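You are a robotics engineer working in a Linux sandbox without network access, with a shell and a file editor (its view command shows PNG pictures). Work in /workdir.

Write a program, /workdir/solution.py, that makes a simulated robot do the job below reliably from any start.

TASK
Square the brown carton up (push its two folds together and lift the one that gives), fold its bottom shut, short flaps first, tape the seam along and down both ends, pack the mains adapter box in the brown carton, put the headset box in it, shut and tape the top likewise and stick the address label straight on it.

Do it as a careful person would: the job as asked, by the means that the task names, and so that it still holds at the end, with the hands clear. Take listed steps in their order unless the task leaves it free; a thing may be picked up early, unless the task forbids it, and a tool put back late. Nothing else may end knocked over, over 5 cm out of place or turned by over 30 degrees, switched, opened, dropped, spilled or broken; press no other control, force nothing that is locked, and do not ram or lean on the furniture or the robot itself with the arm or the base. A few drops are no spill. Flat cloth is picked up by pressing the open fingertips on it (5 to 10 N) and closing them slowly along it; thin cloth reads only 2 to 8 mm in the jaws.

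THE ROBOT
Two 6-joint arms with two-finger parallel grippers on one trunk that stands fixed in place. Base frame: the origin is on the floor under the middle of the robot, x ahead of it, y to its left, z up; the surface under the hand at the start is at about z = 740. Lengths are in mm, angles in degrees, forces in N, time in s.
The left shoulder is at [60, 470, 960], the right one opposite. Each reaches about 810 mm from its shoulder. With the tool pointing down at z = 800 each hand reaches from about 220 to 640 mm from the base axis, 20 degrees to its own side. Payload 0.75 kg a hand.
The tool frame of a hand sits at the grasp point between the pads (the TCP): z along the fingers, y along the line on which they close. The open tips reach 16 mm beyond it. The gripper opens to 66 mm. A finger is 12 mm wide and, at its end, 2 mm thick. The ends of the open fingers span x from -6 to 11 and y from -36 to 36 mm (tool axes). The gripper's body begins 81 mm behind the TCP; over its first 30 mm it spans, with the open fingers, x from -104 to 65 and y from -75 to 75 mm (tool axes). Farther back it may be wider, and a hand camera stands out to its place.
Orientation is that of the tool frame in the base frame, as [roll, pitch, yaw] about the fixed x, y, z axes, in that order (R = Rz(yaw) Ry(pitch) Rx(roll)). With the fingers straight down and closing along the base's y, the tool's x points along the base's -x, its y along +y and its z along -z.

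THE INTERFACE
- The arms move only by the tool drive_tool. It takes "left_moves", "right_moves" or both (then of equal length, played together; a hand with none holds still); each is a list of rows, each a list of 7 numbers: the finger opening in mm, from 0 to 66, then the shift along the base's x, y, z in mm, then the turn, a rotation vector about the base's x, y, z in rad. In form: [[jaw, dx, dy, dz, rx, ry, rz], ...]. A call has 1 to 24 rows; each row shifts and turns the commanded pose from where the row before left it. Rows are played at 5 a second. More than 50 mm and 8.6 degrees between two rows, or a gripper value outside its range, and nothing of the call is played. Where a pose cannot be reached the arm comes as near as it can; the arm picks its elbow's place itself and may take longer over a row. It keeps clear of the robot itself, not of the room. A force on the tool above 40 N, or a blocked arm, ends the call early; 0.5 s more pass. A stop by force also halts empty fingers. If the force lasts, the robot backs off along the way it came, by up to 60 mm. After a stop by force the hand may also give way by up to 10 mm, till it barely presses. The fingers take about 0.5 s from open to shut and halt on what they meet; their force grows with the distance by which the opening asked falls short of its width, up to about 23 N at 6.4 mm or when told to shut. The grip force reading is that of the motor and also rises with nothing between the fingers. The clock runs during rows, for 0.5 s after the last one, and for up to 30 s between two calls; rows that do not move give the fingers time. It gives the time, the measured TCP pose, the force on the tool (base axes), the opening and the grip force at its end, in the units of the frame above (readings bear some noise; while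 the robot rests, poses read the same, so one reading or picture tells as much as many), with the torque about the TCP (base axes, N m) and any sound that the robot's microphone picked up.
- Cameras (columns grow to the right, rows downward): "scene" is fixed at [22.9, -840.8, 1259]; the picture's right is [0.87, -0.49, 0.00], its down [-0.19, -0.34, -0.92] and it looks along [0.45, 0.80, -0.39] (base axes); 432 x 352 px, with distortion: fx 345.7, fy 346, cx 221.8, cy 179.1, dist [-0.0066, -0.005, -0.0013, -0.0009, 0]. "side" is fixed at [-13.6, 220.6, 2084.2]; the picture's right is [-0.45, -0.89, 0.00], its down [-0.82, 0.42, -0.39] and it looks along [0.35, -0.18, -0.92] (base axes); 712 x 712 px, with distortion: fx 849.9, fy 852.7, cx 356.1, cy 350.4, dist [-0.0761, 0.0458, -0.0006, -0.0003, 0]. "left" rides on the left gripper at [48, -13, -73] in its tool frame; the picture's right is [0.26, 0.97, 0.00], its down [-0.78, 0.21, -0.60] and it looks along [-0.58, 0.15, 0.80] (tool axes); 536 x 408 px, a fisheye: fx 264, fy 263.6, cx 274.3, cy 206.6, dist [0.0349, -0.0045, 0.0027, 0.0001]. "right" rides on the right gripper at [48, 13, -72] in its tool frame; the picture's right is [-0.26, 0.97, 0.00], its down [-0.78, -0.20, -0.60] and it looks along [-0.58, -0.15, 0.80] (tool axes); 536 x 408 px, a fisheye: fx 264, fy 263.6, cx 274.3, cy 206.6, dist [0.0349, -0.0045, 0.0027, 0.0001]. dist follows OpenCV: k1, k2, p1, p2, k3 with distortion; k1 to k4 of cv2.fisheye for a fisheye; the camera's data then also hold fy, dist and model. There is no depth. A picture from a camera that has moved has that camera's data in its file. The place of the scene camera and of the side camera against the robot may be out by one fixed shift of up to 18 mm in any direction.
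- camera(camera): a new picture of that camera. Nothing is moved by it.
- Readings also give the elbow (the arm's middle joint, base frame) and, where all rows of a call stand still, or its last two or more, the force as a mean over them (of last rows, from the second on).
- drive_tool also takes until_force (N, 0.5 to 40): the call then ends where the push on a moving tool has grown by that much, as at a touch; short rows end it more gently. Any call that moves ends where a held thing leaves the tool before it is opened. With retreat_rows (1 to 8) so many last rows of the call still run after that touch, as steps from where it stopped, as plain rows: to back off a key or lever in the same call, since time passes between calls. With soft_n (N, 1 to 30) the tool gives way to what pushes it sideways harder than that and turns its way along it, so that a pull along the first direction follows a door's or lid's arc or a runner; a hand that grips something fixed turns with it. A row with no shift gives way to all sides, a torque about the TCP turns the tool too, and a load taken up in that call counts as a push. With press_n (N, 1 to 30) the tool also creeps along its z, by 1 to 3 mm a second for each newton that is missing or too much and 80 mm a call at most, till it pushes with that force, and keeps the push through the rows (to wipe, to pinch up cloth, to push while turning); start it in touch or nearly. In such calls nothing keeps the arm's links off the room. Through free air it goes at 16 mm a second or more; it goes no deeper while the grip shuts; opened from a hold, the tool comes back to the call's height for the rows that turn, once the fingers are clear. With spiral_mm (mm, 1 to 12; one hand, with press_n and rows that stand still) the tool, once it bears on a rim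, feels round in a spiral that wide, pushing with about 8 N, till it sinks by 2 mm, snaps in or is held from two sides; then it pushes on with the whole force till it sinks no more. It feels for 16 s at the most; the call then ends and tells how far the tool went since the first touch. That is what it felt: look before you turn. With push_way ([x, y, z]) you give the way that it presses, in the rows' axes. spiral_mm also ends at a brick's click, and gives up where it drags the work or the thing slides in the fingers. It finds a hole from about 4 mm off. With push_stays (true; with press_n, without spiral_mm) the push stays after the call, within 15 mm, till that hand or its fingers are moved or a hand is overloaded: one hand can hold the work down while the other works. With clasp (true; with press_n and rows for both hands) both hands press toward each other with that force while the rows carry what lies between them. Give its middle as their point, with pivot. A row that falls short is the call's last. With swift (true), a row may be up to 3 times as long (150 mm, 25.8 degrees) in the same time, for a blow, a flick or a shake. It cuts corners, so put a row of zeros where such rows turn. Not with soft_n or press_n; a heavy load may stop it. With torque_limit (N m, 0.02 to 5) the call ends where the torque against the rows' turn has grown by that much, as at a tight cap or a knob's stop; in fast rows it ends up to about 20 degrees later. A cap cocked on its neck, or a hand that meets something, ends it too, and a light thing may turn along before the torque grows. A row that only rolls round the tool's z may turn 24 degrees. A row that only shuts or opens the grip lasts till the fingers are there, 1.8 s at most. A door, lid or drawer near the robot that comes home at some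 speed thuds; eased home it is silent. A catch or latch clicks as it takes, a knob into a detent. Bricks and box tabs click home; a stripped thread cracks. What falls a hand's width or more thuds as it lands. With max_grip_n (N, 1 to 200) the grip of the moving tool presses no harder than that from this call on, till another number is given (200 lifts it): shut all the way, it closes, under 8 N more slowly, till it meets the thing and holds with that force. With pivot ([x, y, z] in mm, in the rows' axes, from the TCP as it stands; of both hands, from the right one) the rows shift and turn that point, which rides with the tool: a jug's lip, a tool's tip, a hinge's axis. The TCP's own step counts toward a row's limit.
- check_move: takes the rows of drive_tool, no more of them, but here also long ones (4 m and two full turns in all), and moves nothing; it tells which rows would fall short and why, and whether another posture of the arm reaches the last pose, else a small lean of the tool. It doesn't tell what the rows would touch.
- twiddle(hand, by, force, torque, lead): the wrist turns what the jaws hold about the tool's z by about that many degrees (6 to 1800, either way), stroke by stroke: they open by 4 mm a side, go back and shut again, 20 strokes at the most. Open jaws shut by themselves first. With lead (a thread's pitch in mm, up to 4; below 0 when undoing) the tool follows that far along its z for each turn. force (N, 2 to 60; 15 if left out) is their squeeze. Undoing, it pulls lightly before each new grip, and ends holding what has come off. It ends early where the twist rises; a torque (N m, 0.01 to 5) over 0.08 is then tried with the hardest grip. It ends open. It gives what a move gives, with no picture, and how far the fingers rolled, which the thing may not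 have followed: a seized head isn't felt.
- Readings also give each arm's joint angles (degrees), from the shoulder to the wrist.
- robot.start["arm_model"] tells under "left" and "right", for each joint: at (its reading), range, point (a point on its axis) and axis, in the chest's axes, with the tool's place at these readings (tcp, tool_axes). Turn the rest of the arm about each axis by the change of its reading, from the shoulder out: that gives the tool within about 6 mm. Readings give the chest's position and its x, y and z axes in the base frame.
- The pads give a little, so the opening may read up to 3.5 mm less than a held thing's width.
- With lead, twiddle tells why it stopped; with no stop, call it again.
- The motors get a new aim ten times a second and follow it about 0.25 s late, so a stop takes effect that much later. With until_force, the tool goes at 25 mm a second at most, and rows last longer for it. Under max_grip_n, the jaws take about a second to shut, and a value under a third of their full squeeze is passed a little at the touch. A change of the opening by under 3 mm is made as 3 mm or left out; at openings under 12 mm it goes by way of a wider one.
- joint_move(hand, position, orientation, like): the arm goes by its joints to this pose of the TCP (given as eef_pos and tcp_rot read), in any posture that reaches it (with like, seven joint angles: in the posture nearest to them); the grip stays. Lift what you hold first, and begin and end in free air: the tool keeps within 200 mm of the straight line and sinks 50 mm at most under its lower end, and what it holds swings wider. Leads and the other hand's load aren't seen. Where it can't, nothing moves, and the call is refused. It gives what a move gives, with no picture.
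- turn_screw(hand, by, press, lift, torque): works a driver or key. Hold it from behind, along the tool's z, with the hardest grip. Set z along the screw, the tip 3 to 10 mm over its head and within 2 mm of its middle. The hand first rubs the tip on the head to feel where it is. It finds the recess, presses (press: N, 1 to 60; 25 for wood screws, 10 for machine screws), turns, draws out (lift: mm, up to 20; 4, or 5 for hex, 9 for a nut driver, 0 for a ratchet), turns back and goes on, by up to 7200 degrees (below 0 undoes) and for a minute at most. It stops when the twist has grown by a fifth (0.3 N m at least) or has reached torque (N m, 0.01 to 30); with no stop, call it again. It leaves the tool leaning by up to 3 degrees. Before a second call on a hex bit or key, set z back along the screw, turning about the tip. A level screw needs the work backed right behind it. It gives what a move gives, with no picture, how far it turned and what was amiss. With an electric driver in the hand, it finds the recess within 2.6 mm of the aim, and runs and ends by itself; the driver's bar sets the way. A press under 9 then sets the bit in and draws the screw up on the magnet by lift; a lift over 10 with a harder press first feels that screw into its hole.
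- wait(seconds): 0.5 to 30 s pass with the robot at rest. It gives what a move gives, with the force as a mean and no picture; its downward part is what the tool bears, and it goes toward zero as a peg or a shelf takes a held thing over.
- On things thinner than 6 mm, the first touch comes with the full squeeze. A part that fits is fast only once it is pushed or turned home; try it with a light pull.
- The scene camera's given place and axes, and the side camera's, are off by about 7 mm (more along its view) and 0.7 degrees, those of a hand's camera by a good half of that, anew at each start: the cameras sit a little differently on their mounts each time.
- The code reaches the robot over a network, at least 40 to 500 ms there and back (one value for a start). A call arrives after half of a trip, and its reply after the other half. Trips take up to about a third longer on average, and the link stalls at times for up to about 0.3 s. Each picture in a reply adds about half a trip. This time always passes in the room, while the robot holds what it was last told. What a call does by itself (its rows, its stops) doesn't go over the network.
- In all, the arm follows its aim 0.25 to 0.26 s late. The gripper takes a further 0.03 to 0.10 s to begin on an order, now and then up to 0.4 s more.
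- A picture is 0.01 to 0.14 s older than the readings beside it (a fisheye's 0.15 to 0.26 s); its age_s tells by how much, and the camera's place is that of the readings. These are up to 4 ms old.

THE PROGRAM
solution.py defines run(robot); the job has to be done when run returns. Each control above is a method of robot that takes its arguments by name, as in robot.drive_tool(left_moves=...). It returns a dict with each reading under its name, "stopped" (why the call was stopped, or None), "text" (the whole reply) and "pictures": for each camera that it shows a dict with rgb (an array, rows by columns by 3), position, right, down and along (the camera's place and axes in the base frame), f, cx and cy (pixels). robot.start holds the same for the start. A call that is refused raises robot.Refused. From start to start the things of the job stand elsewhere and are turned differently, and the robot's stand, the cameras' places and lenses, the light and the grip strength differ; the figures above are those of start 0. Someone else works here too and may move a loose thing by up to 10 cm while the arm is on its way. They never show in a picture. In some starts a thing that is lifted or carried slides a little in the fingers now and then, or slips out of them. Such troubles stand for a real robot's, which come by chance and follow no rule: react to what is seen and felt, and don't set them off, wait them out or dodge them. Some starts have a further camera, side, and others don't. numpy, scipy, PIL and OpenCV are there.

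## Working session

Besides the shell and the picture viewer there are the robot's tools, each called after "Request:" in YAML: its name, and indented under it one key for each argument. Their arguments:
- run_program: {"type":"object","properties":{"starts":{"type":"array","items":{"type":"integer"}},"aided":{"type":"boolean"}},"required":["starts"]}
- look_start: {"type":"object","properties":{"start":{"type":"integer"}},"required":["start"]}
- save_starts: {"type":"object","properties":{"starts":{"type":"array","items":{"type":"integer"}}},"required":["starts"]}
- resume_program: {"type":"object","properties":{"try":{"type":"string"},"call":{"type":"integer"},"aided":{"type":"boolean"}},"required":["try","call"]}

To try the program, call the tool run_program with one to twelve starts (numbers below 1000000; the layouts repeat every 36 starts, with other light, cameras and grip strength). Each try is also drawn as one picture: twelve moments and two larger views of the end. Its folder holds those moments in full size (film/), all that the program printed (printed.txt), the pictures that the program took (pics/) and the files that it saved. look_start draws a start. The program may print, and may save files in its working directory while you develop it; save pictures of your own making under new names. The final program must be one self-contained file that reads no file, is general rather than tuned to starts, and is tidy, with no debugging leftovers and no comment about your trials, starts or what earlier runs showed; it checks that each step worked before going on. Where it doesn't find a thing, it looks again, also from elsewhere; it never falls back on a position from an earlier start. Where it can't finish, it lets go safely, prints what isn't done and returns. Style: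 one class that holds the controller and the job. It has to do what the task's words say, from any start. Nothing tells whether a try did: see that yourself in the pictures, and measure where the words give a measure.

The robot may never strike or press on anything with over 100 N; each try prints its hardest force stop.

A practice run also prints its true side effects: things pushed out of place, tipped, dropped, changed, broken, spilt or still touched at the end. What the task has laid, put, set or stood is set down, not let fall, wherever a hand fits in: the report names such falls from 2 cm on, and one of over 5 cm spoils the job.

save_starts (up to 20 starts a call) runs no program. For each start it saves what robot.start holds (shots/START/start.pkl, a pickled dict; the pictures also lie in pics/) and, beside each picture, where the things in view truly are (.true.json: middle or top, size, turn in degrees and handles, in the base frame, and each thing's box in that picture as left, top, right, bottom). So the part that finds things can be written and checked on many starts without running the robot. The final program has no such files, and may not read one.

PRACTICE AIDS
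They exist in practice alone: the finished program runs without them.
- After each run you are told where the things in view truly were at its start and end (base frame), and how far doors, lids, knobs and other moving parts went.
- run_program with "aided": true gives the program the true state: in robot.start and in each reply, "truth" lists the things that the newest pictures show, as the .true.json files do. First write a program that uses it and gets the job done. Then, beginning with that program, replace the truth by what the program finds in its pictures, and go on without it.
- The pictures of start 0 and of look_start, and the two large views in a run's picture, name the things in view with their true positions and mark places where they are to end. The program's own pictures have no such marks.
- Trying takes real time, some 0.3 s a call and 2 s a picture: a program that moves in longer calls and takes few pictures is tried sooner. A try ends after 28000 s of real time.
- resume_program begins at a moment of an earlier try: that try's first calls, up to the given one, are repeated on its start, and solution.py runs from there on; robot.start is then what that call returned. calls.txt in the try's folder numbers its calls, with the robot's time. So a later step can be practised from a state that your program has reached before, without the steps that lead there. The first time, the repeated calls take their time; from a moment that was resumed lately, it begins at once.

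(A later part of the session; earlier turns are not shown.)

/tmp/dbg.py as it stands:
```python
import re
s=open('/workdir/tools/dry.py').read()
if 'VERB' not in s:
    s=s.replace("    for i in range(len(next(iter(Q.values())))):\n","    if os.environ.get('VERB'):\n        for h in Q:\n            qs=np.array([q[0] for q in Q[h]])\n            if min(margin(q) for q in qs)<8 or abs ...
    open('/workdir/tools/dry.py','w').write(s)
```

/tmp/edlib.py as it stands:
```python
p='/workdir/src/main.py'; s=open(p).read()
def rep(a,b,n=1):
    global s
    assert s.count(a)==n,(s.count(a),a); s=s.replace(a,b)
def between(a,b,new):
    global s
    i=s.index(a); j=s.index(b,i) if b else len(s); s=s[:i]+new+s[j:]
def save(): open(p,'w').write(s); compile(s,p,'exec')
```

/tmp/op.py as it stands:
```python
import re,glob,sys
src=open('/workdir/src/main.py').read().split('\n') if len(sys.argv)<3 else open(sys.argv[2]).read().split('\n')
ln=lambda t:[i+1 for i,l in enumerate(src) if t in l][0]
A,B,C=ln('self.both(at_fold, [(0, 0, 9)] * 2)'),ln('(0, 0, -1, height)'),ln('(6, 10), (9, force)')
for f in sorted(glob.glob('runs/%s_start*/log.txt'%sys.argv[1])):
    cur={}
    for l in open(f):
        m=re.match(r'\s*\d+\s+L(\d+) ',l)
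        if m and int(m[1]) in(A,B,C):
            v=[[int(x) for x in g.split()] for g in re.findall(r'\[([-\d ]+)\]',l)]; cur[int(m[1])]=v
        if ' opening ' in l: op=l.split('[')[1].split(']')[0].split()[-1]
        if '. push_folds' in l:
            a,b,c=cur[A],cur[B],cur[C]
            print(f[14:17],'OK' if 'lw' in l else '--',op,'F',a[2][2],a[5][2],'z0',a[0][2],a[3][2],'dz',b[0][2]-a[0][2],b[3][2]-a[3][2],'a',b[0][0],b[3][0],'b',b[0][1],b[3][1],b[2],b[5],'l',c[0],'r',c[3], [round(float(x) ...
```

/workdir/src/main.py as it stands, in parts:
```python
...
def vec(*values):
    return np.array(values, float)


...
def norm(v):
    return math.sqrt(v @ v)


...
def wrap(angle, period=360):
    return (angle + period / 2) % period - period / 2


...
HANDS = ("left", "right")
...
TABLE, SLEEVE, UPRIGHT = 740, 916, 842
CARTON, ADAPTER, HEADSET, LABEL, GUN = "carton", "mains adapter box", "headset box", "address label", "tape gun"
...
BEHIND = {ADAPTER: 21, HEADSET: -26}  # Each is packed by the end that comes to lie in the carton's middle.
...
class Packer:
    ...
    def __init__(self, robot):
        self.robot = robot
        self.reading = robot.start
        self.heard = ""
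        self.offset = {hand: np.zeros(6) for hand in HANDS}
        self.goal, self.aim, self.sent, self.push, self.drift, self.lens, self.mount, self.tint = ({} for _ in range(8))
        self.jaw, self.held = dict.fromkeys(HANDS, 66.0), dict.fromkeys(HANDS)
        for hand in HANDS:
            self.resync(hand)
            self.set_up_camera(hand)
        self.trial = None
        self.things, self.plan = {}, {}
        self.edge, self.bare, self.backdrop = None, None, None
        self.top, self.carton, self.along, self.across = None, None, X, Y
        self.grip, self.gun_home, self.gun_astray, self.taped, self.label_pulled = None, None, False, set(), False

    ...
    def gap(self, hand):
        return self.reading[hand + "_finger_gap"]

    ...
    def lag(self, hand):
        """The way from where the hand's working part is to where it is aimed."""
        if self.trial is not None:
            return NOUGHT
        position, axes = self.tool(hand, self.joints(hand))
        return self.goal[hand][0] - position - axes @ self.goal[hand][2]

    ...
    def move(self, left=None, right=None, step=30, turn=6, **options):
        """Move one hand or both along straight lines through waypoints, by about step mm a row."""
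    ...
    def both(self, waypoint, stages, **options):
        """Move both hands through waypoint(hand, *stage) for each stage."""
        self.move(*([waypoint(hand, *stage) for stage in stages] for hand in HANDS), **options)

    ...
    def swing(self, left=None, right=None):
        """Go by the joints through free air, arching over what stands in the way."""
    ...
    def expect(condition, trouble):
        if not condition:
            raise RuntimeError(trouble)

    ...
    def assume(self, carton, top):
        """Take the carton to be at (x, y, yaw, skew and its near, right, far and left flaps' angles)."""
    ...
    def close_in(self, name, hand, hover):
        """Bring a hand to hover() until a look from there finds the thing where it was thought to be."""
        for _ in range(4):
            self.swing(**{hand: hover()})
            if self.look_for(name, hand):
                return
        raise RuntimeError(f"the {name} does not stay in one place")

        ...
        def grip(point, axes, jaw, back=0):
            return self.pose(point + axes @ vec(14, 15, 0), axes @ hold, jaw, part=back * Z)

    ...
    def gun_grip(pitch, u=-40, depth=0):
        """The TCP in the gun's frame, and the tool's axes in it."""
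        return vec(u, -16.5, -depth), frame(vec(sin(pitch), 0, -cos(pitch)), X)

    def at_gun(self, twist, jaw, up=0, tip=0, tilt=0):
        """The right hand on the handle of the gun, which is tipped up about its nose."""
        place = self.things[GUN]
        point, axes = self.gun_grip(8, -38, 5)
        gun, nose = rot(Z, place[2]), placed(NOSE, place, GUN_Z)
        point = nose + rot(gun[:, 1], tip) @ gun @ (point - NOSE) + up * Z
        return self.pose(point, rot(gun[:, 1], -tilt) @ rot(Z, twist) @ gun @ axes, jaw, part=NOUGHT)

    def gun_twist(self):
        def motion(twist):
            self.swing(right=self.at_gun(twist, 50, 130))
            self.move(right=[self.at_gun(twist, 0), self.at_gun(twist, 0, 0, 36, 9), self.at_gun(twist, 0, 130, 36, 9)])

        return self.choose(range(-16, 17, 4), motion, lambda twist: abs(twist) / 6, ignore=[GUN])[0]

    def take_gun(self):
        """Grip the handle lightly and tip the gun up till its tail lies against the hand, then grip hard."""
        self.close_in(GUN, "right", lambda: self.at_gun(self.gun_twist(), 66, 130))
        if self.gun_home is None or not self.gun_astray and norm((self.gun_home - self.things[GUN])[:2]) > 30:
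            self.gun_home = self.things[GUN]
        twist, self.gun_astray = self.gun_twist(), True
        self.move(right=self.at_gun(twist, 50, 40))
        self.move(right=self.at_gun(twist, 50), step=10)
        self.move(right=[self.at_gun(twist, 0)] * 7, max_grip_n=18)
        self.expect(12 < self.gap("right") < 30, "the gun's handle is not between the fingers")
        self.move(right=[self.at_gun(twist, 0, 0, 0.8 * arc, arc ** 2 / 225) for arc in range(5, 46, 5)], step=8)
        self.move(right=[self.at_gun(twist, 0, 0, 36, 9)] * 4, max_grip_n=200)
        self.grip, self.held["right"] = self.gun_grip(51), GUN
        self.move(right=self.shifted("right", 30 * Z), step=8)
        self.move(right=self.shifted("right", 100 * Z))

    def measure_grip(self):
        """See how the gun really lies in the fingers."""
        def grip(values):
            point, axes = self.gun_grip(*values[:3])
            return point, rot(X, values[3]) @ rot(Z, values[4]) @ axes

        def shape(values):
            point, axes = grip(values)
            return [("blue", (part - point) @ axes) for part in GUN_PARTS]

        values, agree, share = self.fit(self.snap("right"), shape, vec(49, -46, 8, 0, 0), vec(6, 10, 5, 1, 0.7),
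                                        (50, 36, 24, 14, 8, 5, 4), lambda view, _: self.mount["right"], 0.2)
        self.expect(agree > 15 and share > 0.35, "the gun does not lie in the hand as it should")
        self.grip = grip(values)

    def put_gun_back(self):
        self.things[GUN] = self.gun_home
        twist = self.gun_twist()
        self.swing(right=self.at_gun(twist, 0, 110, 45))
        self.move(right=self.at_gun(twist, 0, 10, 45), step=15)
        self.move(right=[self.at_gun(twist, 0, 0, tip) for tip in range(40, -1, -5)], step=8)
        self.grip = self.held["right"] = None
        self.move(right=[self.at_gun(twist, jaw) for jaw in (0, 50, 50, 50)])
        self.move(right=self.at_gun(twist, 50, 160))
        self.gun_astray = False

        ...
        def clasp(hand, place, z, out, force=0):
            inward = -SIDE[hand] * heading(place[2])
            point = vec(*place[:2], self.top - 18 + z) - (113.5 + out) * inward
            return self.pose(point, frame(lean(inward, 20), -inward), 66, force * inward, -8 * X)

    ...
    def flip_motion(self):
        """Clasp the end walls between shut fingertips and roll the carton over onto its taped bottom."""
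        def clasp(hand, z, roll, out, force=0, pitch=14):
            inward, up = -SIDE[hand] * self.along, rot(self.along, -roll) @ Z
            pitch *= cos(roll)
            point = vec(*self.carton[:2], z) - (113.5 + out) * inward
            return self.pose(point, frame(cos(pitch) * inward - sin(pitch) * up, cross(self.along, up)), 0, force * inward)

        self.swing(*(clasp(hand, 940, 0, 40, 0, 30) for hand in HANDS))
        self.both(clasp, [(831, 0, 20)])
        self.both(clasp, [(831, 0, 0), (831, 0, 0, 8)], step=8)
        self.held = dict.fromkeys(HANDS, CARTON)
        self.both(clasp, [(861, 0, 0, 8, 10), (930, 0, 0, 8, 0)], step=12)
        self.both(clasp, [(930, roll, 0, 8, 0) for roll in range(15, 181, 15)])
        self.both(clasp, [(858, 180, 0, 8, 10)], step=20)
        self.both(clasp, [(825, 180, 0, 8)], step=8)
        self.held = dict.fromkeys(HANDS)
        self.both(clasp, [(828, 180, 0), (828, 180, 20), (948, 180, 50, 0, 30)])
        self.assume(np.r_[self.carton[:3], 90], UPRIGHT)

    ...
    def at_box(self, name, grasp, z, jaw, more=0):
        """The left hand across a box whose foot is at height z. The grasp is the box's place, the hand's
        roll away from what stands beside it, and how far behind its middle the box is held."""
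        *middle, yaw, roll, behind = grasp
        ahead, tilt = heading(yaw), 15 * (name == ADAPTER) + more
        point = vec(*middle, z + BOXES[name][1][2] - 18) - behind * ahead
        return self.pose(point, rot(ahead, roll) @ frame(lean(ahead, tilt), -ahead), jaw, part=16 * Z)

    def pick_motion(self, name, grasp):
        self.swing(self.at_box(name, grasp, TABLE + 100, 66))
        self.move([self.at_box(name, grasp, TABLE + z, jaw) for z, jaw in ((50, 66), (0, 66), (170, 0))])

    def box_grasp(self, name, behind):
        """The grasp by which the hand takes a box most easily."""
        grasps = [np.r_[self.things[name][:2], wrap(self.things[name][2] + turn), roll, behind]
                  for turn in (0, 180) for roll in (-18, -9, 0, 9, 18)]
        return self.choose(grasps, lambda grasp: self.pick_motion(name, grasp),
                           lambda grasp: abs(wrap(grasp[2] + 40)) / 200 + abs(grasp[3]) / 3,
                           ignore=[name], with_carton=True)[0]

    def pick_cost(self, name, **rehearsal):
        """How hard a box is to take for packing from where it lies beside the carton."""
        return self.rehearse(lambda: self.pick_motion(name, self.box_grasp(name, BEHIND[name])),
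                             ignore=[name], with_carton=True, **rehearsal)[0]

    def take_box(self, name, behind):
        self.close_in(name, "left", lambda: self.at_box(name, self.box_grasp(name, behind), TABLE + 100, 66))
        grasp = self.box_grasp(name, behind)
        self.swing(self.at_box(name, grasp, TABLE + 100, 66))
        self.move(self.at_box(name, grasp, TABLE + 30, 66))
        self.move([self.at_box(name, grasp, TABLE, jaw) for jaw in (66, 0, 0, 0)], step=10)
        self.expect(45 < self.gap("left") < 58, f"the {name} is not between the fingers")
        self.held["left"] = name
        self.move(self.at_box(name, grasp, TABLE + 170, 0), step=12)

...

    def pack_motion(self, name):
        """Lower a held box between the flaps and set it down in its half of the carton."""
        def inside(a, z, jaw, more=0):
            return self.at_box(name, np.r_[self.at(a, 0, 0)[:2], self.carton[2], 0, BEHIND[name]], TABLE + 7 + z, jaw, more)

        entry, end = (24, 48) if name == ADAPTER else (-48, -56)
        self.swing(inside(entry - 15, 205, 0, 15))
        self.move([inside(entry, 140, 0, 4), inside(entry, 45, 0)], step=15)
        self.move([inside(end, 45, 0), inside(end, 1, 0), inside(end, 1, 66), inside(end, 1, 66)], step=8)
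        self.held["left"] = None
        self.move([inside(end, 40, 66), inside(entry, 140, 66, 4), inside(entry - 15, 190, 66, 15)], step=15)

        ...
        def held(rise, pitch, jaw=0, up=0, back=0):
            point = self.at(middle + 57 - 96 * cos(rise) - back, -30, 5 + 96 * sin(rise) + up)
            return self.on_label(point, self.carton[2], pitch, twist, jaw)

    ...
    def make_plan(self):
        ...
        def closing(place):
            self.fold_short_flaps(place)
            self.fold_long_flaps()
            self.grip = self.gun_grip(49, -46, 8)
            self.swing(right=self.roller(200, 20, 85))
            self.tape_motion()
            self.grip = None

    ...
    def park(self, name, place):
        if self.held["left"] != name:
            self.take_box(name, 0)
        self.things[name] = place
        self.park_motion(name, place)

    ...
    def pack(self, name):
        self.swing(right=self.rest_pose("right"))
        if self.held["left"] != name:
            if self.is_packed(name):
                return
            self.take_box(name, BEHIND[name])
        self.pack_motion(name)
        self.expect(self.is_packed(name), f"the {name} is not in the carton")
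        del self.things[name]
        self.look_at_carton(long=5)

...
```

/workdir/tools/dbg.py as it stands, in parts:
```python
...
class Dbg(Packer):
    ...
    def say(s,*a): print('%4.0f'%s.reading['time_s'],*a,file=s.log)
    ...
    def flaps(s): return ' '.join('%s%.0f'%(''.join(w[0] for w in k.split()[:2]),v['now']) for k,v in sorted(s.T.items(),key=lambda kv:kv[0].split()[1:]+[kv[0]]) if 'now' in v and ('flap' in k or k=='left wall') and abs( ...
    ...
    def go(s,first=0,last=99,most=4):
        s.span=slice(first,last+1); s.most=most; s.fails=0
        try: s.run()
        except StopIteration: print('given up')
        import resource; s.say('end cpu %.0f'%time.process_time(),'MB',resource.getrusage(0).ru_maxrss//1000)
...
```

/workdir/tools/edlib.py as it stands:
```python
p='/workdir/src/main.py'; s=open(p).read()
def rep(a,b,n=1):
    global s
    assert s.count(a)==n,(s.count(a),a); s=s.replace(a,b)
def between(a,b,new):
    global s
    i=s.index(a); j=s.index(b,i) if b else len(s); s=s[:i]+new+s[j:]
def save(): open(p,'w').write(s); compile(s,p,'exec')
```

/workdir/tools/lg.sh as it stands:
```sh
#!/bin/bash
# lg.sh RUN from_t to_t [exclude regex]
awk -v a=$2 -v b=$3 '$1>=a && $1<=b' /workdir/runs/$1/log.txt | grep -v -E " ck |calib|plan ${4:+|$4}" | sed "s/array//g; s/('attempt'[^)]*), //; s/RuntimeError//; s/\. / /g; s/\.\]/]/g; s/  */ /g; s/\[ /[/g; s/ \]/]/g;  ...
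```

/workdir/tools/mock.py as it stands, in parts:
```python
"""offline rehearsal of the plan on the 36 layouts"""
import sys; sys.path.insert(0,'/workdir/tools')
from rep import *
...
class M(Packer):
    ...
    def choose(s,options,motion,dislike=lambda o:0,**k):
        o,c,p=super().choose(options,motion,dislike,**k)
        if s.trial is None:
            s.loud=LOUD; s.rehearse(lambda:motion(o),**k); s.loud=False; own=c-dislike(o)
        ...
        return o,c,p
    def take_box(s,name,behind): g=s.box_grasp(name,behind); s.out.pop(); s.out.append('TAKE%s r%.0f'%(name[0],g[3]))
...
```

```bash
cd /workdir; cat > /tmp/e1.py <<'EOF'
import sys; sys.path.insert(0,'/workdir/tools')
from edlib import *
import edlib
# 1 flip
between("        self.swing(*(clasp(hand, 940, 0, 40, 0, 30) for hand in HANDS))","        self.assume(np.r_[self.carton[:3], 90], UPRIGHT)",
'''        give, squeeze = 0, 12
        self.swing(*(clasp(hand, 940, 0, 40, 0, 30) for hand in HANDS))
        self.both(clasp, [(835, 0, 20)])
        self.both(clasp, [(835, 0, 0), (835, 0, 0, squeeze)], step=8)
        give = np.clip((self.lag("left") - self.lag("right")) @ self.along / 2, -6, 3)
        self.held = dict.fromkeys(HANDS, CARTON)
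        self.both(clasp, [(835, 0, 0, squeeze), (865, 0, 0, squeeze, 10), (930, 0, 0, squeeze, 0)], step=12)
        self.both(clasp, [(930, roll, 0, squeeze, 0) for roll in range(15, 181, 15)])
        self.both(clasp, [(854, 180, 0, squeeze, 10)], step=20)
        self.both(clasp, [(821, 180, 0, squeeze)], step=8)
        self.held = dict.fromkeys(HANDS)
        self.both(clasp, [(824, 180, 0), (824, 180, 20), (948, 180, 50, 0, 30)])
''')
rep("""            point = vec(*self.carton[:2], z) - (113.5 + out) * inward
""","""            point = vec(*self.carton[:2], z) - (113.5 + give + out) * inward
""")
# 2 gun
rep("self.gun_grip(8, -38, 5)","self.gun_grip(8, -38, -3)")
rep("self.at_gun(twist, 0, 0, 36, 9), self.at_gun(twist, 0, 130, 36, 9)","self.at_gun(twist, 0, 0, 39, 11), self.at_gun(twist, 0, 130, 39, 11)")
rep("self.at_gun(twist, 0, 0, 0.8 * arc, arc ** 2 / 225) for arc in range(5, 46, 5)","self.at_gun(twist, 0, 0, 0.78 * arc, arc ** 2 / 227) for arc in range(5, 51, 5)")
rep("[self.at_gun(twist, 0, 0, 36, 9)] * 4","[self.at_gun(twist, 0, 0, 39, 11)] * 4")
rep("self.gun_grip(51), GUN","self.gun_grip(54), GUN")
rep("vec(49, -46, 8, 0, 0)","vec(53, -47, 2, 0, 0)")
rep("self.gun_grip(49, -46, 8)","self.gun_grip(53, -47, 2)")
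rep("""        twist = self.gun_twist()
        self.swing(right=self.at_gun(twist, 0, 110, 45))
        self.move(right=self.at_gun(twist, 0, 10, 45), step=15)
        self.move(right=[self.at_gun(twist, 0, 0, tip) for tip in range(40, -1, -5)], step=8)
        self.grip = self.held["right"] = None
        self.move(right=[self.at_gun(twist, jaw) for jaw in (0, 50, 50, 50)])
""","""        twist, slid = self.gun_twist(), np.clip(self.grip[0][2] - 3, 0, 15)
        self.swing(right=self.at_gun(twist, 0, 110, 50))
        self.move(right=self.at_gun(twist, 0, 10 + slid, 50), step=15)
        self.move(right=[self.at_gun(twist, 0, slid, tip) for tip in range(45, -1, -5)], step=8)
        self.grip = self.held["right"] = None
        self.move(right=[self.at_gun(twist, jaw, slid) for jaw in (0, 50, 50, 50)])
""")
# 3 boxes
between("    def box_grasp(self, name, behind):","    def pick_cost(",'''    def box_grasp(self, name, behinds):
        """The grasp by which the hand takes a box most easily; not one that has gone wrong before."""
        def dislike(grasp):
            return (abs(wrap(grasp[2] + 40)) / 200 + abs(grasp[3]) / 3 + abs(grasp[4]) / 15
                    + 8 * sum(norm(grasp - failed) < 8 for failed in self.failed_grasps))

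        grasps = [np.r_[self.things[name][:2], wrap(self.things[name][2] + turn), roll, behind]
                  for turn in (0, 180) for roll in (-18, -9, 0, 9, 18) for behind in behinds]
        return self.choose(grasps, lambda grasp: self.pick_motion(name, grasp), dislike, ignore=[name], with_carton=True)[0]

''')
rep("self.box_grasp(name, BEHIND[name])),","self.box_grasp(name, [BEHIND[name]])),")
between("    def take_box(self, name, behind):","    def pack_motion(",'''    def take_box(self, name, behinds):
        self.close_in(name, "left", lambda: self.at_box(name, self.box_grasp(name, behinds), TABLE + 100, 66))
        grasp = self.box_grasp(name, behinds)
        self.swing(self.at_box(name, grasp, TABLE + 100, 66))
        self.failed_grasps.append(grasp)
        self.move(self.at_box(name, grasp, TABLE + 30, 66))
        self.move([self.at_box(name, grasp, TABLE, jaw) for jaw in (66, 0, 0, 0)], step=10)
        self.expect(45 < self.gap("left") < 58, f"the {name} is not between the fingers")
        self.held["left"], self.behind = name, self.failed_grasps.pop()[4]
        self.move(self.at_box(name, grasp, TABLE + 170, 0), step=12)

    def park_motion(self, name, place):
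        grasp = np.r_[place, 0, self.behind]
        self.swing(self.at_box(name, grasp, TABLE + 130, 0))
        self.move(self.at_box(name, grasp, TABLE + 20, 0))
        self.move([self.at_box(name, grasp, TABLE, jaw) for jaw in (0, 66, 66)], step=8)
        self.held["left"] = None
        self.move(self.at_box(name, grasp, TABLE + 130, 66))

''')
rep("self.take_box(name, 0)","self.take_box(name, (0, -12, 12, -24, 24))")
rep("self.take_box(name, BEHIND[name])","self.take_box(name, [BEHIND[name]])")
rep("""        self.things, self.plan = {}, {}
""","""        self.things, self.plan = {}, {}
        self.failed_grasps, self.behind = [], 0
""")
save()
EOF
python3 /tmp/e1.py; grep -h " grip " runs/091_start*/log.txt | sed 's/  */ /g' | cut -c1-90; cat tools/mock.py | head -60; W=200 tools/lg.sh 091_start107 0 200 | head -40
```

```text
 319 grip [-45.1 -16.5 -9.7] beta 50.4 y [-0.0, -1.0, 0.01] (57, 0.75)
 743 grip [-41.3 -16.5 -12.4] beta 48.3 y [-0.0, -1.0, 0.01] (56, 0.78)
 880 grip [-44.6 -16.5 -10.8] beta 49.3 y [-0.01, -1.0, 0.01] (52, 0.79)
1058 grip [-48.7 -16.5 -9.6] beta 49.2 y [-0.0, -1.0, 0.01] (54, 0.68)
 317 grip [-43.9 -16.5 -12.8] beta 48.5 y [-0.0, -1.0, -0.0] (73, 0.79)
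 732 grip [-47.6 -16.5 -13.7] beta 48.1 y [-0.0, -1.0, -0.0] (73, 0.83)
 896 grip [-50.3 -16.5 -6.1] beta 53.3 y [-0.01, -1.0, -0.0] (81, 0.83)
 325 grip [-43.4 -16.5 -11.3] beta 49.1 y [-0.01, -1.0, 0.0] (71, 0.78)
 677 grip [-41.5 -16.5 -12.9] beta 48.4 y [-0.01, -1.0, 0.0] (71, 0.81)
 407 grip [-42.8 -16.5 -12.5] beta 48.9 y [-0.01, -1.0, 0.0] (54, 0.83)
 848 grip [-44.1 -16.5 -11.9] beta 48.6 y [-0.01, -1.0, 0.0] (52, 0.81)
 316 grip [-37.3 -16.5 19.8] beta 40.5 y [0.0, -1.0, -0.0] (131, 0.95)
 685 grip [-45.4 -16.5 -12.9] beta 47.6 y [0.0, -1.0, 0.01] (75, 0.82)
 314 grip [-42.9 -16.5 -10.3] beta 50.0 y [-0.0, -1.0, 0.01] (62, 0.81)
 366 grip [-51.7 -16.5 -10.1] beta 49.4 y [-0.0, -1.0, 0.01] (67, 0.86)
 764 grip [-45.3 -16.5 -11.2] beta 48.9 y [-0.0, -1.0, 0.0] (69, 0.79)
 431 grip [-46.7 -16.5 -9.2] beta 49.9 y [-0.0, -1.0, 0.01] (55, 0.76)
 857 grip [-47. -16.5 -11.7] beta 49.4 y [-0.01, -1.0, 0.0] (43, 0.64)
 372 grip [-44.9 -16.5 -12.7] beta 48.3 y [-0.01, -1.0, 0.0] (52, 0.8)
 375 grip [-45.9 -16.5 -10.2] beta 47.6 y [-0.02, -1.0, 0.01] (62, 0.68)
"""offline rehearsal of the plan on the 36 layouts"""
import sys; sys.path.insert(0,'/workdir/tools')
from rep import *
LOUD=os.environ.get('LOUD'); LAY=pickle.load(open('/workdir/tools/layouts.pkl','rb'))
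class M(Packer):
    loud=False
    def imagine(s,hand,w,like):
        if s.loud and s.depth==1:
            q,sl=s.solve(hand,*w[:3],like); st=sl+max(0,6-s.margin(hand,q))+.7*max(0,11-abs(q[4])); r={n[:9]:round(r) for n,r in s.clearances(s.hand_points(hand,q,w[3])).items() if r<(3 if n=='stand' else 15) and n not in BOXES}
            if st>2 or r: print('   ',[(f.name,f.lineno) for f in traceback.extract_stack() if f.filename.endswith('main.py') and f.name not in('move','swing','both','push','roll')][-1],hand,q.round(),'slack',sl,r)
        super().imagine(hand,w,like)
    depth=0
    def rehearse(s,*a,**k):
        s.depth+=1
        try: return super().rehearse(*a,**k)
        finally: s.depth-=1
    def choose(s,options,motion,dislike=lambda o:0,**k):
        o,c,p=super().choose(options,motion,dislike,**k)
        if s.trial is None:
            s.loud=LOUD; s.rehearse(lambda:motion(o),**k); s.loud=False; own=c-dislike(o)
            s.out.append('%s%s%s'%(motion.__qualname__.split('.')[1][5:7] if 'motion' in motion.__name__ else motion.__name__[:2].replace('<l','P'),','.join('%.0f'%x for x in np.ravel(o)),' !%.0f%s'%(own,{n[:4]:round(r) for n,r in s.clearances(p).items() if r<(3 if n=='stand' else 15) and n not in BOXES} or '') if own>4.5 else ''))
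        return o,c,p
    def take_box(s,name,behind): g=s.box_grasp(name,behind); s.out.pop(); s.out.append('TAKE%s r%.0f'%(name[0],g[3]))
    def park_motion(s,*a): pass
def mock(n):
    st=pickle.load(open('/workdir/shots/%d/start.pkl'%n,'rb'))
    class R: start=st; Refused=RuntimeError
    s=M(R()); s.out=[]; L=LAY[n]; T={k.replace('brown ',''):v for k,v in L['T'].items()}; s.edge=L['edge']; s.things=true_things(T); f=true_flat(T); s.assume(np.r_[f,2],None)
    if GUN not in s.things: s.things[GUN]=vec(s.edge+240,L["end"]-850,10)
    s.backdrop=np.where(abs(YS-f[1])<230,s.edge+430,1000.)
    c=(grid(XS,YS)-f[:2])@rot(Z,f[2])[:2,:2]
    s.bare=(XS[:,None]>s.edge)&(YS<L['end']-5)&(XS[:,None]<np.minimum(s.backdrop,s.edge+560))&~(np.abs(c)<(190,130)).all(1).reshape(len(XS),-1)
    return s
if __name__=='__main__':
    for n in map(int,sys.argv[1:]) if sys.argv[1:] else range(36):
        s=mock(n); t=time.process_time()
        try: s.clear_the_way()
        except RuntimeError as e: s.out.append('FAIL '+str(e)[:20])
        print(n,'%.0fs'%(time.process_time()-t),' '.join(s.out).replace("'",''),flush=True)
 26 find ADP [237 159.3 101.1] err [1.7 1 -0.7] (95, 0.98)
 26 find HDS [330.9 234.8 83.4] err [3.3 1.8 -0.4] (113, 0.83)
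 26 find address label [423.4 211.7 8.8] err [1.8 -1.9 0.1] (34, 0.14)
 26 find tape gun [352.6 -426 9.3] err [-1.6 -0.9 0.5] (262, 0.94)
 26 opening [40 80 0 -25] {'mains': -16, 'heads': 24, 'addre': 19, 'tape ': 19, 'stand': -2}
 61 L1278 l tip[-305 76 117] lag[-1 -1 0] F[1 1 2] g65.9 
 62 find ADP [235.7 159.3 101] err [0.4 1 -0.7] (69, 1.0)
 63 L1280 l tip[-306 75 116] lag[0 -1 1] F[7 1 -1] g65.9 
 64 L1281 l tip[-307 75 48] lag[0 -1 -2] F[3 2 2] g65.9 
 66 L1282 l tip[-307 74 17] lag[0 1 -1] F[3 0 6] g52.6 
 70 L1285 l tip[-307 71 187] lag[0 3 0] F[-1 0 -5] g52.6 
 70 take_box [308.6 -152.4 -63.2] z746  
 70 park ADP [360 340 -47]
 83 L1278 l tip[-341 197 114] lag[1 0 0] F[-7 -3 0] g65.9 
 84 find HDS [330.8 232.2 83.5] err [3.2 -0.8 -0.3] (52, 0.96)
 85 L1280 l tip[-339 196 115] lag[1 -1 -1] F[-5 -2 0] g65.9 
 87 L1281 l tip[-336 197 71] lag[0 0 0] F[-2 -2 3] g65.2 
 87 FAIL make room ('a move was cut short (stopped in row 3 (left hand): the force on the tool passed its limit at 47 N (the readings are from after the stop); the commanded pose is now the measured o
 87 fail [308.6 -152.4 -63.2] z746  
 96 look [309 -152 -63 2 3 -2 -0 -4] err [0.1 0.4 -0.1] z746 fit (217, 0.91)
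 96 opening [40 80 0 -25] {'heads': 23, 'addre': 19, 'tape ': 19, 'stand': -1}
 118 L1278 l tip[-337 196 114] lag[-1 -1 0] F[8 2 -2] g65.9 
 119 find HDS [330.9 232.2 83.6] err [3.3 -0.8 -0.2] (59, 0.98)
 120 L1280 l tip[-337 196 115] lag[0 0 -1] F[5 2 -3] g65.9 
 121 L1281 l tip[-337 197 71] lag[0 0 0] F[-2 -1 4] g64.8 
 121 FAIL make room ('a move was cut short (stopped in row 3 (left hand): the force on the tool passed its limit at 48 N (the readings are from after the stop); the commanded pose is now the measured 
 121 fail [308.6 -152.4 -63.2] z746  
 130 look [309 -152 -63 2 2 -4 -0 -4] err [0.3 0.3 -0.1] z746 fit (218, 0.91)
 130 opening [40 80 0 -25] {'heads': 23, 'addre': 19, 'tape ': 19, 'stand': -1}
 151 L1278 l tip[-336 195 115] lag[-2 0 -1] F[6 1 -2] g65.9 
 152 find HDS [331.2 232.5 83.5] err [3.6 -0.5 -0.3] (56, 0.97)
 153 L1280 l tip[-337 195 114] lag[-1 0 0] F[7 2 -2] g65.9 
 155 L1281 l tip[-336 197 71] lag[0 0 0] F[-1 0 1] g65.9 
 155 FAIL make room ('a move was cut short (stopped in row 3 (left hand): the force on the tool passed its limit at 57 N (the readings are from after the stop); the commanded pose is now the measured 
 155 fail [308.6 -152.4 -63.2] z746  
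 164 look [308 -152 -63 2 2 -4 -0 -4] err [-0.2 0.9 -0.1] z746 fit (215, 0.9)
 164 opening [40 80 0 -25] {'heads': 24, 'addre': 18, 'tape ': 19, 'stand': -2}
 187 L1278 l tip[-336 196 115] lag[-2 -1 -1] F[7 1 -2] g65.9 
 188 find HDS [330.7 232.7 83.4] err [3.1 -0.3 -0.4] (54, 0.93)
 189 L1280 l tip[-336 196 115] lag[-1 -1 -1] F[7 2 -3] g65.9 
```

```bash
cd /workdir; W=190 tools/lg.sh 091_start78 0 900 "L8[5-9][0-9]|L9[01][0-9]|glance|find" | tail -45; python3 /tmp/op.py 091 src/main_091.py 2>&1 | head -40
```

```text
 206 look [284 -105 -91 2 0 0 0 -0] err [0.3 -1.4 0.2] z746 fit (188, 0.9)
 206 opening [0 0 0 0] {'tape ': 11, 'stand': 8}
 235 push_folds [287.5 -108.5 -90.3] z746  
 242 look [288 -110 -90 2 0 0 0 -0] err [0.5 -1.8 0.7] z746 fit (196, 0.93)
 242 opening [0 0 0 0] {'tape ': 11, 'stand': 15}
 271 push_folds [291 -114.5 -88.3] z746  
 277 look [291 -115 -88 2 0 0 0 -0] err [0.3 -0.9 0.6] z746 fit (198, 0.94)
 277 opening [0 40 0 0] {'addre': 11, 'tape ': 20, 'stand': 23}
 290 drag_motion [296.8 -66.5 -88.3] z746  
 294 look [298 -68 -88 2 -0 0 -0 -0] err [1 -1 0.5] z746 fit (214, 0.98)
 294 opening [0 0 0 0] {'addre': 7, 'tape ': 21}
 323 push_folds [297.8 -63.6 -87.3] z746  
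 330 look [298 -65 -87 2 2 -0 1 0] err [0.7 -1.6 0.2] z746 fit (204, 0.97)
 330 FAIL open the carton ('the walls have not parted') [('open_carton', 1477), ('expect', 359)] call 163
 330 fail [297.8 -63.6 -87.3] z746  
 336 look [299 -65 -87 2 5 6 -3 0] err [1.3 -1.7 0.1] z746 fit (205, 0.97)
 339 look [298 -65 -87 2 5 6 -3 0] err [0.3 -1.6 0.1] z746 fit (212, 0.97)
 339 opening [0 0 0 0] {'addre': 9, 'tape ': 17}
 366 push_folds [298.3 -62.1 -87.3] z746  
 373 look [299 -63 -87 2 4 5 -1 -1] err [0.8 -1 0.7] z746 fit (209, 0.95)
 373 opening [0 0 0 0] {'addre': 6, 'tape ': 12, 'stand': 7}
 408 push_folds [298.3 -61.1 -86.3] z746  
 414 look [299 -62 -86 2 4 5 -1 -1] err [0.6 -1.1 0.3] z746 fit (208, 0.95)
 414 opening [0 0 0 0] {'addre': 5, 'tape ': 9, 'stand': 10}
 448 push_folds [298.3 -68.6 -86.3] z746  
 456 look [298 -70 -86 2 4 4 -0 -1] err [-0.1 -1.6 0.7] z746 fit (215, 0.94)
 456 opening [0 0 0 0] {'addre': 13, 'tape ': 8, 'stand': 9}
 491 push_folds [298.3 -67.1 -85.3] z746  
 498 look [298 -68 -85 2 3 4 0 -1] err [0.1 -1 0.7] z746 fit (205, 0.94)
 498 FAIL open the carton ('the walls have not parted') [('open_carton', 1477), ('expect', 359)] call 250
 498 fail [298.3 -67.1 -85.3] z746  
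 505 look [298 -68 -85 2 -14 4 -1 2] err [-0 -1.3 0.6] z746 fit (205, 0.94)
 507 look [298 -68 -85 2 -14 4 -1 2] err [-0 -1.2 0.6] z746 fit (209, 0.97)
 507 opening [80 -40 30 -25] {'addre': 15, 'tape ': 19, 'stand': -7}
 529 drag_motion [381.1 -93 -52.3] z746  
 532 look [381 -95 -52 2 0 -0 0 -0] err [-0 -1.7 0.1] z746 fit (267, 0.97)
 532 opening [0 0 0 -25] {'stand': -12}
 552 FAIL open the carton ('a move was cut short (left hand out of reach, approached as far as the arm can)') [('open_carton', 1474), ('push_folds', 886), ('both', 314)] call 278
 552 fail [381.1 -93 -52.3] z746  
 565 look [380 -95 -52 1 -1 -5 -1 -2] err [-1.3 -1.6 0.2] z746 fit (276, 0.99)
 568 look [380 -95 -52 1 -1 -5 -1 -1] err [-1.1 -1.7 0.2] z746 fit (274, 0.98)
 568 opening [0 0 0 -25] {'stand': -14}
 588 FAIL open the carton ('a move was cut short (left hand out of reach, approached as far as the arm can)') [('open_carton', 1474), ('push_folds', 888), ('both', 314)] call 298
 588 fail [381.1 -93 -52.3] z746  
 588 end cpu 156 MB 196
103 OK 0. F 7 12 z0 2 3 dz 0 2 a -191 187 b 4 0 [-12, -4, 8] [9, -5, -1] l [-191, 2, 2] r [167, 0, 76] [447, -127, -95]
130 OK 0. F 10 17 z0 3 3 dz 1 2 a -188 190 b 1 -3 [-10, 0, 7] [11, 1, -1] l [-188, 0, 4] r [172, -1, 74] [349, -210, -77]
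140 OK 0. F 14 14 z0 3 4 dz 0 3 a -190 188 b 1 3 [-14, -3, 10] [10, -4, 0] l [-189, 2, 3] r [168, 4, 78] [349, -95, -87]
141 OK 0. F 17 12 z0 3 2 dz 0 4 a -191 185 b 2 2 [-16, -3, 11] [8, -2, 0] l [-189, 2, 4] r [169, 1, 73] [340, -119, -81]
142 OK -25. F 11 12 z0 3 3 dz 0 1 a -188 188 b 2 -4 [-20, 0, 7] [9, 0, 0] l [-188, 2, 3] r [172, -3, 73] [451, -199, -60]
72/ -- 0. F 10 14 z0 3 2 dz 1 1 a -188 187 b 2 1 [-12, -4, 6] [8, -1, 1] l [-190, 2, 3] r [179, 3, 71] [438, -135, -88]
72/ OK 25. F 14 12 z0 4 2 dz 0 5 a -190 185 b 3 1 [-14, -6, 10] [8, -3, -2] l [-190, 2, 5] r [168, 2, 75] [438, -128, -88]
74/ OK 0. F 8 21 z0 3 4 dz 0 2 a -189 191 b 1 -2 [-18, -2, 8] [13, 3, -4] l [-189, 1, 4] r [172, 0, 76] [346, -198, -79]
78/ -- 25. F 14 14 z0 4 3 dz 0 3 a -191 184 b 0 2 [-13, -5, 10] [9, -2, -3] l [-177, -9, 6] r [160, 2, 78] [323, -108, -92]
78/ -- 0. F 12 18 z0 3 3 dz 1 2 a -190 184 b 4 2 [-12, -2, 10] [9, -1, -2] l [-182, -1, 5] r [160, 1, 77] [288, -108, -90]
78/ -- 0. F 14 18 z0 3 3 dz 1 0 a -190 185 b 3 1 [-14, -3, 8] [8, -1, 0] l [-182, -1, 6] r [161, 0, 75] [291, -114, -88]
78/ -- 0. F 13 12 z0 4 3 dz 0 2 a -190 185 b 3 1 [-13, -3, 11] [9, -1, -3] l [-193, 8, 4] r [175, 6, 74] [298, -64, -87]
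78/ -- 0. F 14 13 z0 4 3 dz -1 3 a -189 185 b 0 1 [-12, -3, 4] [9, -3, 0] l [-191, 7, 4] r [177, 6, 73] [298, -62, -87]
78/ -- 0. F 20 13 z0 3 2 dz 0 4 a -189 185 b 2 0 [-12, -1, 9] [10, -1, -4] l [-191, 6, 3] r [176, 6, 74] [298, -61, -86]
78/ -- 0. F 14 13 z0 3 3 dz 1 5 a -189 186 b 2 2 [-16, -5, 11] [8, 0, -2] l [-180, -2, 7] r [158, -2, 78] [298, -69, -86]
78/ -- 0. F 13 18 z0 3 3 dz 1 4 a -190 185 b 2 0 [-16, -4, 9] [7, 1, -2] l [-190, 4, 3] r [179, 6, 71] [298, -67, -85]
86/ -- 25. F 8 19 z0 4 2 dz 1 3 a -189 188 b 1 -2 [-17, -9, 5] [12, 2, 1] l [-168, -23, 6] r [162, -6, 72] [310, -319, -98]
86/ OK 25. F 6 26 z0 3 2 dz 1 1 a -189 187 b 1 -3 [-21, -8, 6] [11, 2, -1] l [-189, 2, 4] r [169, -1, 72] [328, -324, -92]
86/ OK 0. F 8 14 z0 3 2 dz -1 4 a -189 187 b -1 -4 [-21, -8, 7] [9, 2, -1] l [-189, -1, 2] r [166, -3, 75] [336, -274, -92]
93/ -- -25. F 12 10 z0 3 3 dz 0 0 a -188 185 b 2 -2 [-14, -1, 8] [8, 5, -3] l [-188, 3, 3] r [176, 1, 74] [376, -89, -62]
93/ OK -25. F 17 10 z0 3 2 dz 1 2 a -187 186 b 2 -3 [-10, 0, 4] [10, 1, -3] l [-186, 3, 3] r [168, 1, 74] [374, -83, -62]
95/ -- 0. F 5 10 z0 2 4 dz 0 1 a -189 185 b -1 -2 [-16, 2, 6] [7, -4, 2] l [-189, -1, 2] r [177, -5, 75] [447, -226, -49]
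95/ OK 0. F 3 10 z0 1 4 dz 1 2 a -189 186 b 1 -3 [-17, 2, 5] [12, 4, 1] l [-188, 1, 2] r [169, 0, 74] [444, -219, -50]
```

```bash
cd /workdir; for d in $(ls -d runs/0[6-9]*_start{6,42,78,114} 2>/dev/null); do echo $d $(grep -c "push_folds \[" $d/log.txt) $(grep "push_folds \[" $d/log.txt | sed 's/.*push_folds//; s/tilt 0//; s/  */ /g' | cut -c1-40 | tr '\n' ';'); done; sed -i 's/def take_box(s,name,behind): g=s.box_grasp(name,behind); s.out.pop(); s.out.append(.TAKE%s r%.0f.%(name\[0\],g\[3\]))/def take_box(s,name,behind): g=s.box_grasp(name,behind); s.out[-1]="TAKE"+name[0]+s.out[-1]/' tools/mock.py; timeout 300 python3 tools/mock.py 35 6 14 13
```

```text
runs/088_start42 4 [310. -97. -94. 2. 0. -0. -0. -0.] err ; [310. -98.7 -92.3] z746 ; [ 309. -100. -91. 2. 1. 0. 0. 0.] err [; [310. -90.7 -91.3] z773 lw23 ;
runs/089_start78 18 [ 316. -136. -96. 3. 0. -0. 1. -0.] err; [ 326.2 -144.5 -90.3] z746 ; [293. -94. -90. 2. 1. 0. 1. 0.] err [-0; [311. -97.4 -85.3] z746 ; [391. -94. -58. 2. 1. 0. 0. -1.] err [-; [374.2 -62.3 -57.3] z746 ; [ 418. -101. -55. 2. 0. 0. 1. -0.] err ; [417. -98.5 -55.3] z746 ; [ 417. -100. -55. 2. 1. 0. 1. -1.] err ; [418. -97.5 -55.3] z746 ; [418. -99. -55. 2. 1. 1. 1. -1.] err [-; [417. -96.5 -55.3] z746 ; [417. -98. -55. 2. 2. 3. 0. -2.] err [-; [416. -96.5 -55.3] z746 ; [416. -98. -55. 3. 2. 3. 1. -2.] err [-; [416. -96.5 -55.3] z746 ; [416. -98. -55. 3. 2. 3. 1. -2.] err [-; [412.5 -91. -55.3] z773 lw23 ;
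runs/090_start78 11 [ 318. -132. -97. 2. 0. -0. 0. -0.] err; [ 317.5 -142.1 -94.3] z746 ; [285. -92. -93. 3. 1. 0. 0. 0.] err [-0; [285. -93. -93. 3. 5. 3. -2. -1.] err [; [286.7 -98.9 -91.3] z746 ; [ 286. -100. -91. 3. 0. 0. 0. 0.] err [; [ 296.2 -106.9 -87.3] z746 ; [ 295. -108. -86. 3. 1. 0. 1. 0.] err [; [ 299.6 -112.5 -85.3] z746 ; [ 380. -110. -57. 2. 1. 0. 0. -1.] err ; [ 379.7 -103.4 -57.3] z773 lw23 ;
runs/091_start78 18 [314. -99. -96. 2. -0. 0. 0. -0.] err [; [ 322.6 -107.7 -92.3] z746 ; [ 284. -105. -91. 3. 0. 0. 0. -1.] err ; [ 287.5 -108.5 -90.3] z746 ; [ 287. -111. -90. 3. -0. -0. 0. -1.] er; [ 291. -114.5 -88.3] z746 ; [296. -68. -88. 3. 1. -0. 1. 0.] err [-; [297.8 -63.6 -87.3] z746 ; [297. -65. -87. 3. 4. 5. -1. -1.] err [; [298.3 -62.1 -87.3] z746 ; [298. -64. -87. 3. 4. 5. -0. -1.] err [; [298.3 -61.1 -86.3] z746 ; [298. -63. -86. 3. 4. 4. 0. -1.] err [ ; [298.3 -68.6 -86.3] z746 ; [298. -70. -86. 3. 3. 4. 0. -1.] err [-; [298.3 -67.1 -85.3] z746 ; [380. -95. -52. 2. 0. 0. 0. -1.] err [-; [380. -95. -52. 2. 0. -5. -0. -1.] err ;
35 22s bo340,-95,-48 pa340,-70,-82 !16{addr: 13} op0,0,-30,0 !5{tape: 14} to370,-95,-48 st355,-30 P340,360,-47 TAKEmP240,166,102,0,0 P280,280,-47 TAKEhP332,241,84,-18,24 !15{addr: 3}
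6 32s bo340,-95,-48 pa340,-40,-82 !11 op-120,0,0,0 !26{tape: 0} to370,-95,-48 st340,-30 !13{tape: 9} P360,300,-47 TAKEmP309,222,-129,0,0 P420,360,-25 TAKEhP339,109,15,0,0
14 25s bo340,-95,-48 !8{addr: 14} pa340,-70,-82 !9 op0,0,0,25 !9{stan: -2} to340,-145,-52 !6 st355,-60 !19{addr: 11, stan: -1} P400,220,-47 TAKEmP387,124,-84,0,0 P500,220,-47 TAKEhP270,43,-12,0,0
13 11s bo359,-70,-44 pa359,-40,-90 !8 op0,40,0,0 to374,-95,-48 st374,-30 P660,240,-69 !6 TAKEmP336,41,-72,0,0 P520,40,63 !37{addr: 6}
```

```bash
cd /workdir; W=170 tools/lg.sh 091_start78 294 325 "find"; W=170 tools/lg.sh 091_start78 208 236 "find"
```

```text
 294 look [298 -68 -88 2 -0 0 -0 -0] err [1 -1 0.5] z746 fit (214, 0.98)
 294 opening [0 0 0 0] {'addre': 7, 'tape ': 21}
 305 L884 l tip[-204 1 110] lag[1 -1 2] F[2 1 3] g0.0 | r tip[204 1 112] lag[0 -1 1] F[-1 0 2] g65.9 
 306 glance push_folds [296 -68 -88 3 1 -0 1 0] err [-0.5 -1.6 0.4] was [1 -1 0.5] (269, 0.98) 
 308 L886 l tip[-201 0 15] lag[0 0 0] F[0 2 2] g0.0 | r tip[199 1 18] lag[1 -1 -1] F[0 2 3] g65.9 
 309 L888 l tip[-198 1 4] lag[0 -1 -3] F[-8 -4 13] g0.0 | r tip[197 1 3] lag[1 -1 -2] F[7 -5 12] g65.9 
 310 L891 l tip[-198 1 4] lag[0 -1 -3] F[-9 -5 13] g0.0 | r tip[197 1 3] lag[1 -1 -2] F[7 -5 12] g65.9 
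 312 L894 l tip[-195 0 4] lag[3 0 -1] F[-10 -5 9] g0.0 | r tip[193 0 3] lag[-1 0 0] F[2 -3 2] g65.9 
 313 L901 r tip[193 0 3] lag[-1 0 1] F[1 -2 -2] g65.9 
 315 L902 l tip[-190 3 4] lag[1 -3 -1] F[-13 -3 11] g0.0 | r tip[185 1 5] lag[4 -1 -1] F[9 -1 -3] g65.9 
 319 L904 l tip[-193 8 4] lag[3 -8 -1] F[-9 2 1] g0.0 | r tip[175 6 74] lag[-3 -6 -1] F[15 0 -3] g65.9 
 322 L911 l tip[-202 0 18] lag[-1 0 0] F[5 4 -5] g0.0 | r tip[204 0 22] lag[0 0 1] F[-2 4 -5] g65.9 
 323 L914 l tip[-221 0 130] lag[1 0 3] F[0 -1 -5] g0.0 | r tip[211 2 185] lag[0 -2 -1] F[-2 0 -4] g65.9 
 323 push_folds [297.8 -63.6 -87.3] z746  
 213 L884 l tip[-204 1 111] lag[1 -1 1] F[1 1 3] g0.0 | r tip[203 0 111] lag[1 0 1] F[0 0 3] g65.9 
 214 glance push_folds [284 -105 -91 3 0 0 0 -1] err [-0.2 -1.7 -0] was [0.3 -1.4 0.2] (222, 0.78) 
 217 L886 l tip[-202 2 15] lag[2 -2 0] F[-1 -1 3] g0.0 | r tip[200 0 16] lag[1 0 1] F[1 1 2] g65.9 
 218 L888 l tip[-199 1 4] lag[1 -1 -3] F[-11 -6 14] g0.0 | r tip[197 0 3] lag[1 0 -2] F[9 -5 18] g65.9 
 219 L891 l tip[-199 1 3] lag[1 -1 -3] F[-9 -6 12] g0.0 | r tip[197 0 3] lag[1 0 -2] F[8 -5 18] g65.9 
 221 L894 l tip[-195 2 4] lag[2 -2 -1] F[-9 -6 8] g0.0 | r tip[191 1 4] lag[2 -1 0] F[2 -3 3] g65.9 
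 223 L902 l tip[-190 4 4] lag[2 -4 -1] F[-12 -2 10] g0.0 | r tip[184 2 5] lag[4 -2 0] F[9 -1 -2] g65.9 
 226 L904 l tip[-182 -1 5] lag[-7 1 -3] F[6 3 -3] g0.0 | r tip[160 1 77] lag[12 -1 -5] F[1 2 -4] g65.9 
 233 L908 l tip[-207 2 16] lag[2 -2 2] F[4 4 -5] g0.0 | r tip[186 0 86] lag[2 0 1] F[-4 5 -2] g65.9 
 235 L914 l tip[-219 1 132] lag[-1 -1 1] F[0 -1 -4] g0.0 | r tip[209 3 183] lag[1 -3 1] F[-1 1 -4] g65.9 
 235 push_folds [287.5 -108.5 -90.3] z746  
```

```bash
cd /workdir; grep -E " ck |drag_motion \[" runs/091_start78/log.txt | head; cat > solution.py <<'EOF'
import sys; sys.path.insert(0,'/workdir/tools')
from dbg import *
class E(Dbg):
    def both(s,w,stages,**k):
        if s.trial is None and w.__name__=='at_fold' and stages[0]==(6,10):
            s.peek('pre')
            for st in [(2,10),(4,10),(6,10),stages[1],(15,13),(21,12),(28,11)]:
                Dbg.both(s,w,[st],**k); s.peek(str(st))
        else: Dbg.both(s,w,stages,**k)
    def peek(s,tag):
        for c in ('right','left','scene'):
            r=s.robot.camera(camera=c)
            if c!='scene': cv2.imwrite('p%03d_%s.jpg'%(s.calls,c),r['pictures'][c]['rgb'][...,::-1])
        T=s.T; s.say('PEEK',s.calls,tag,'tilt',T['carton']['tilt'],T['carton']['centre'],T['back wall']['centre'],s.flaps(),T['left wall']['now'])
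def run(robot):
    d=E(robot,500,('091_start78','1')); d.trace=('push_folds',); d.pics=(); d.failed_grasps=[]; d.behind=0
    d.go(2,2,most=1)
EOF
```

```text
  26 ck 0 call 25
  97 ck 1 call 49
 129  . drag_motion [348.6 -99.8 -96.3] z746 tilt 0  
 148  . drag_motion [315.1 -97.1 -96.3] z746 tilt 0  
 202  . drag_motion [ 284.1 -103.5  -91.3] z746 tilt 0  
 290  . drag_motion [296.8 -66.5 -88.3] z746 tilt 0  
 529  . drag_motion [381.1 -93.  -52.3] z746 tilt 0  
```

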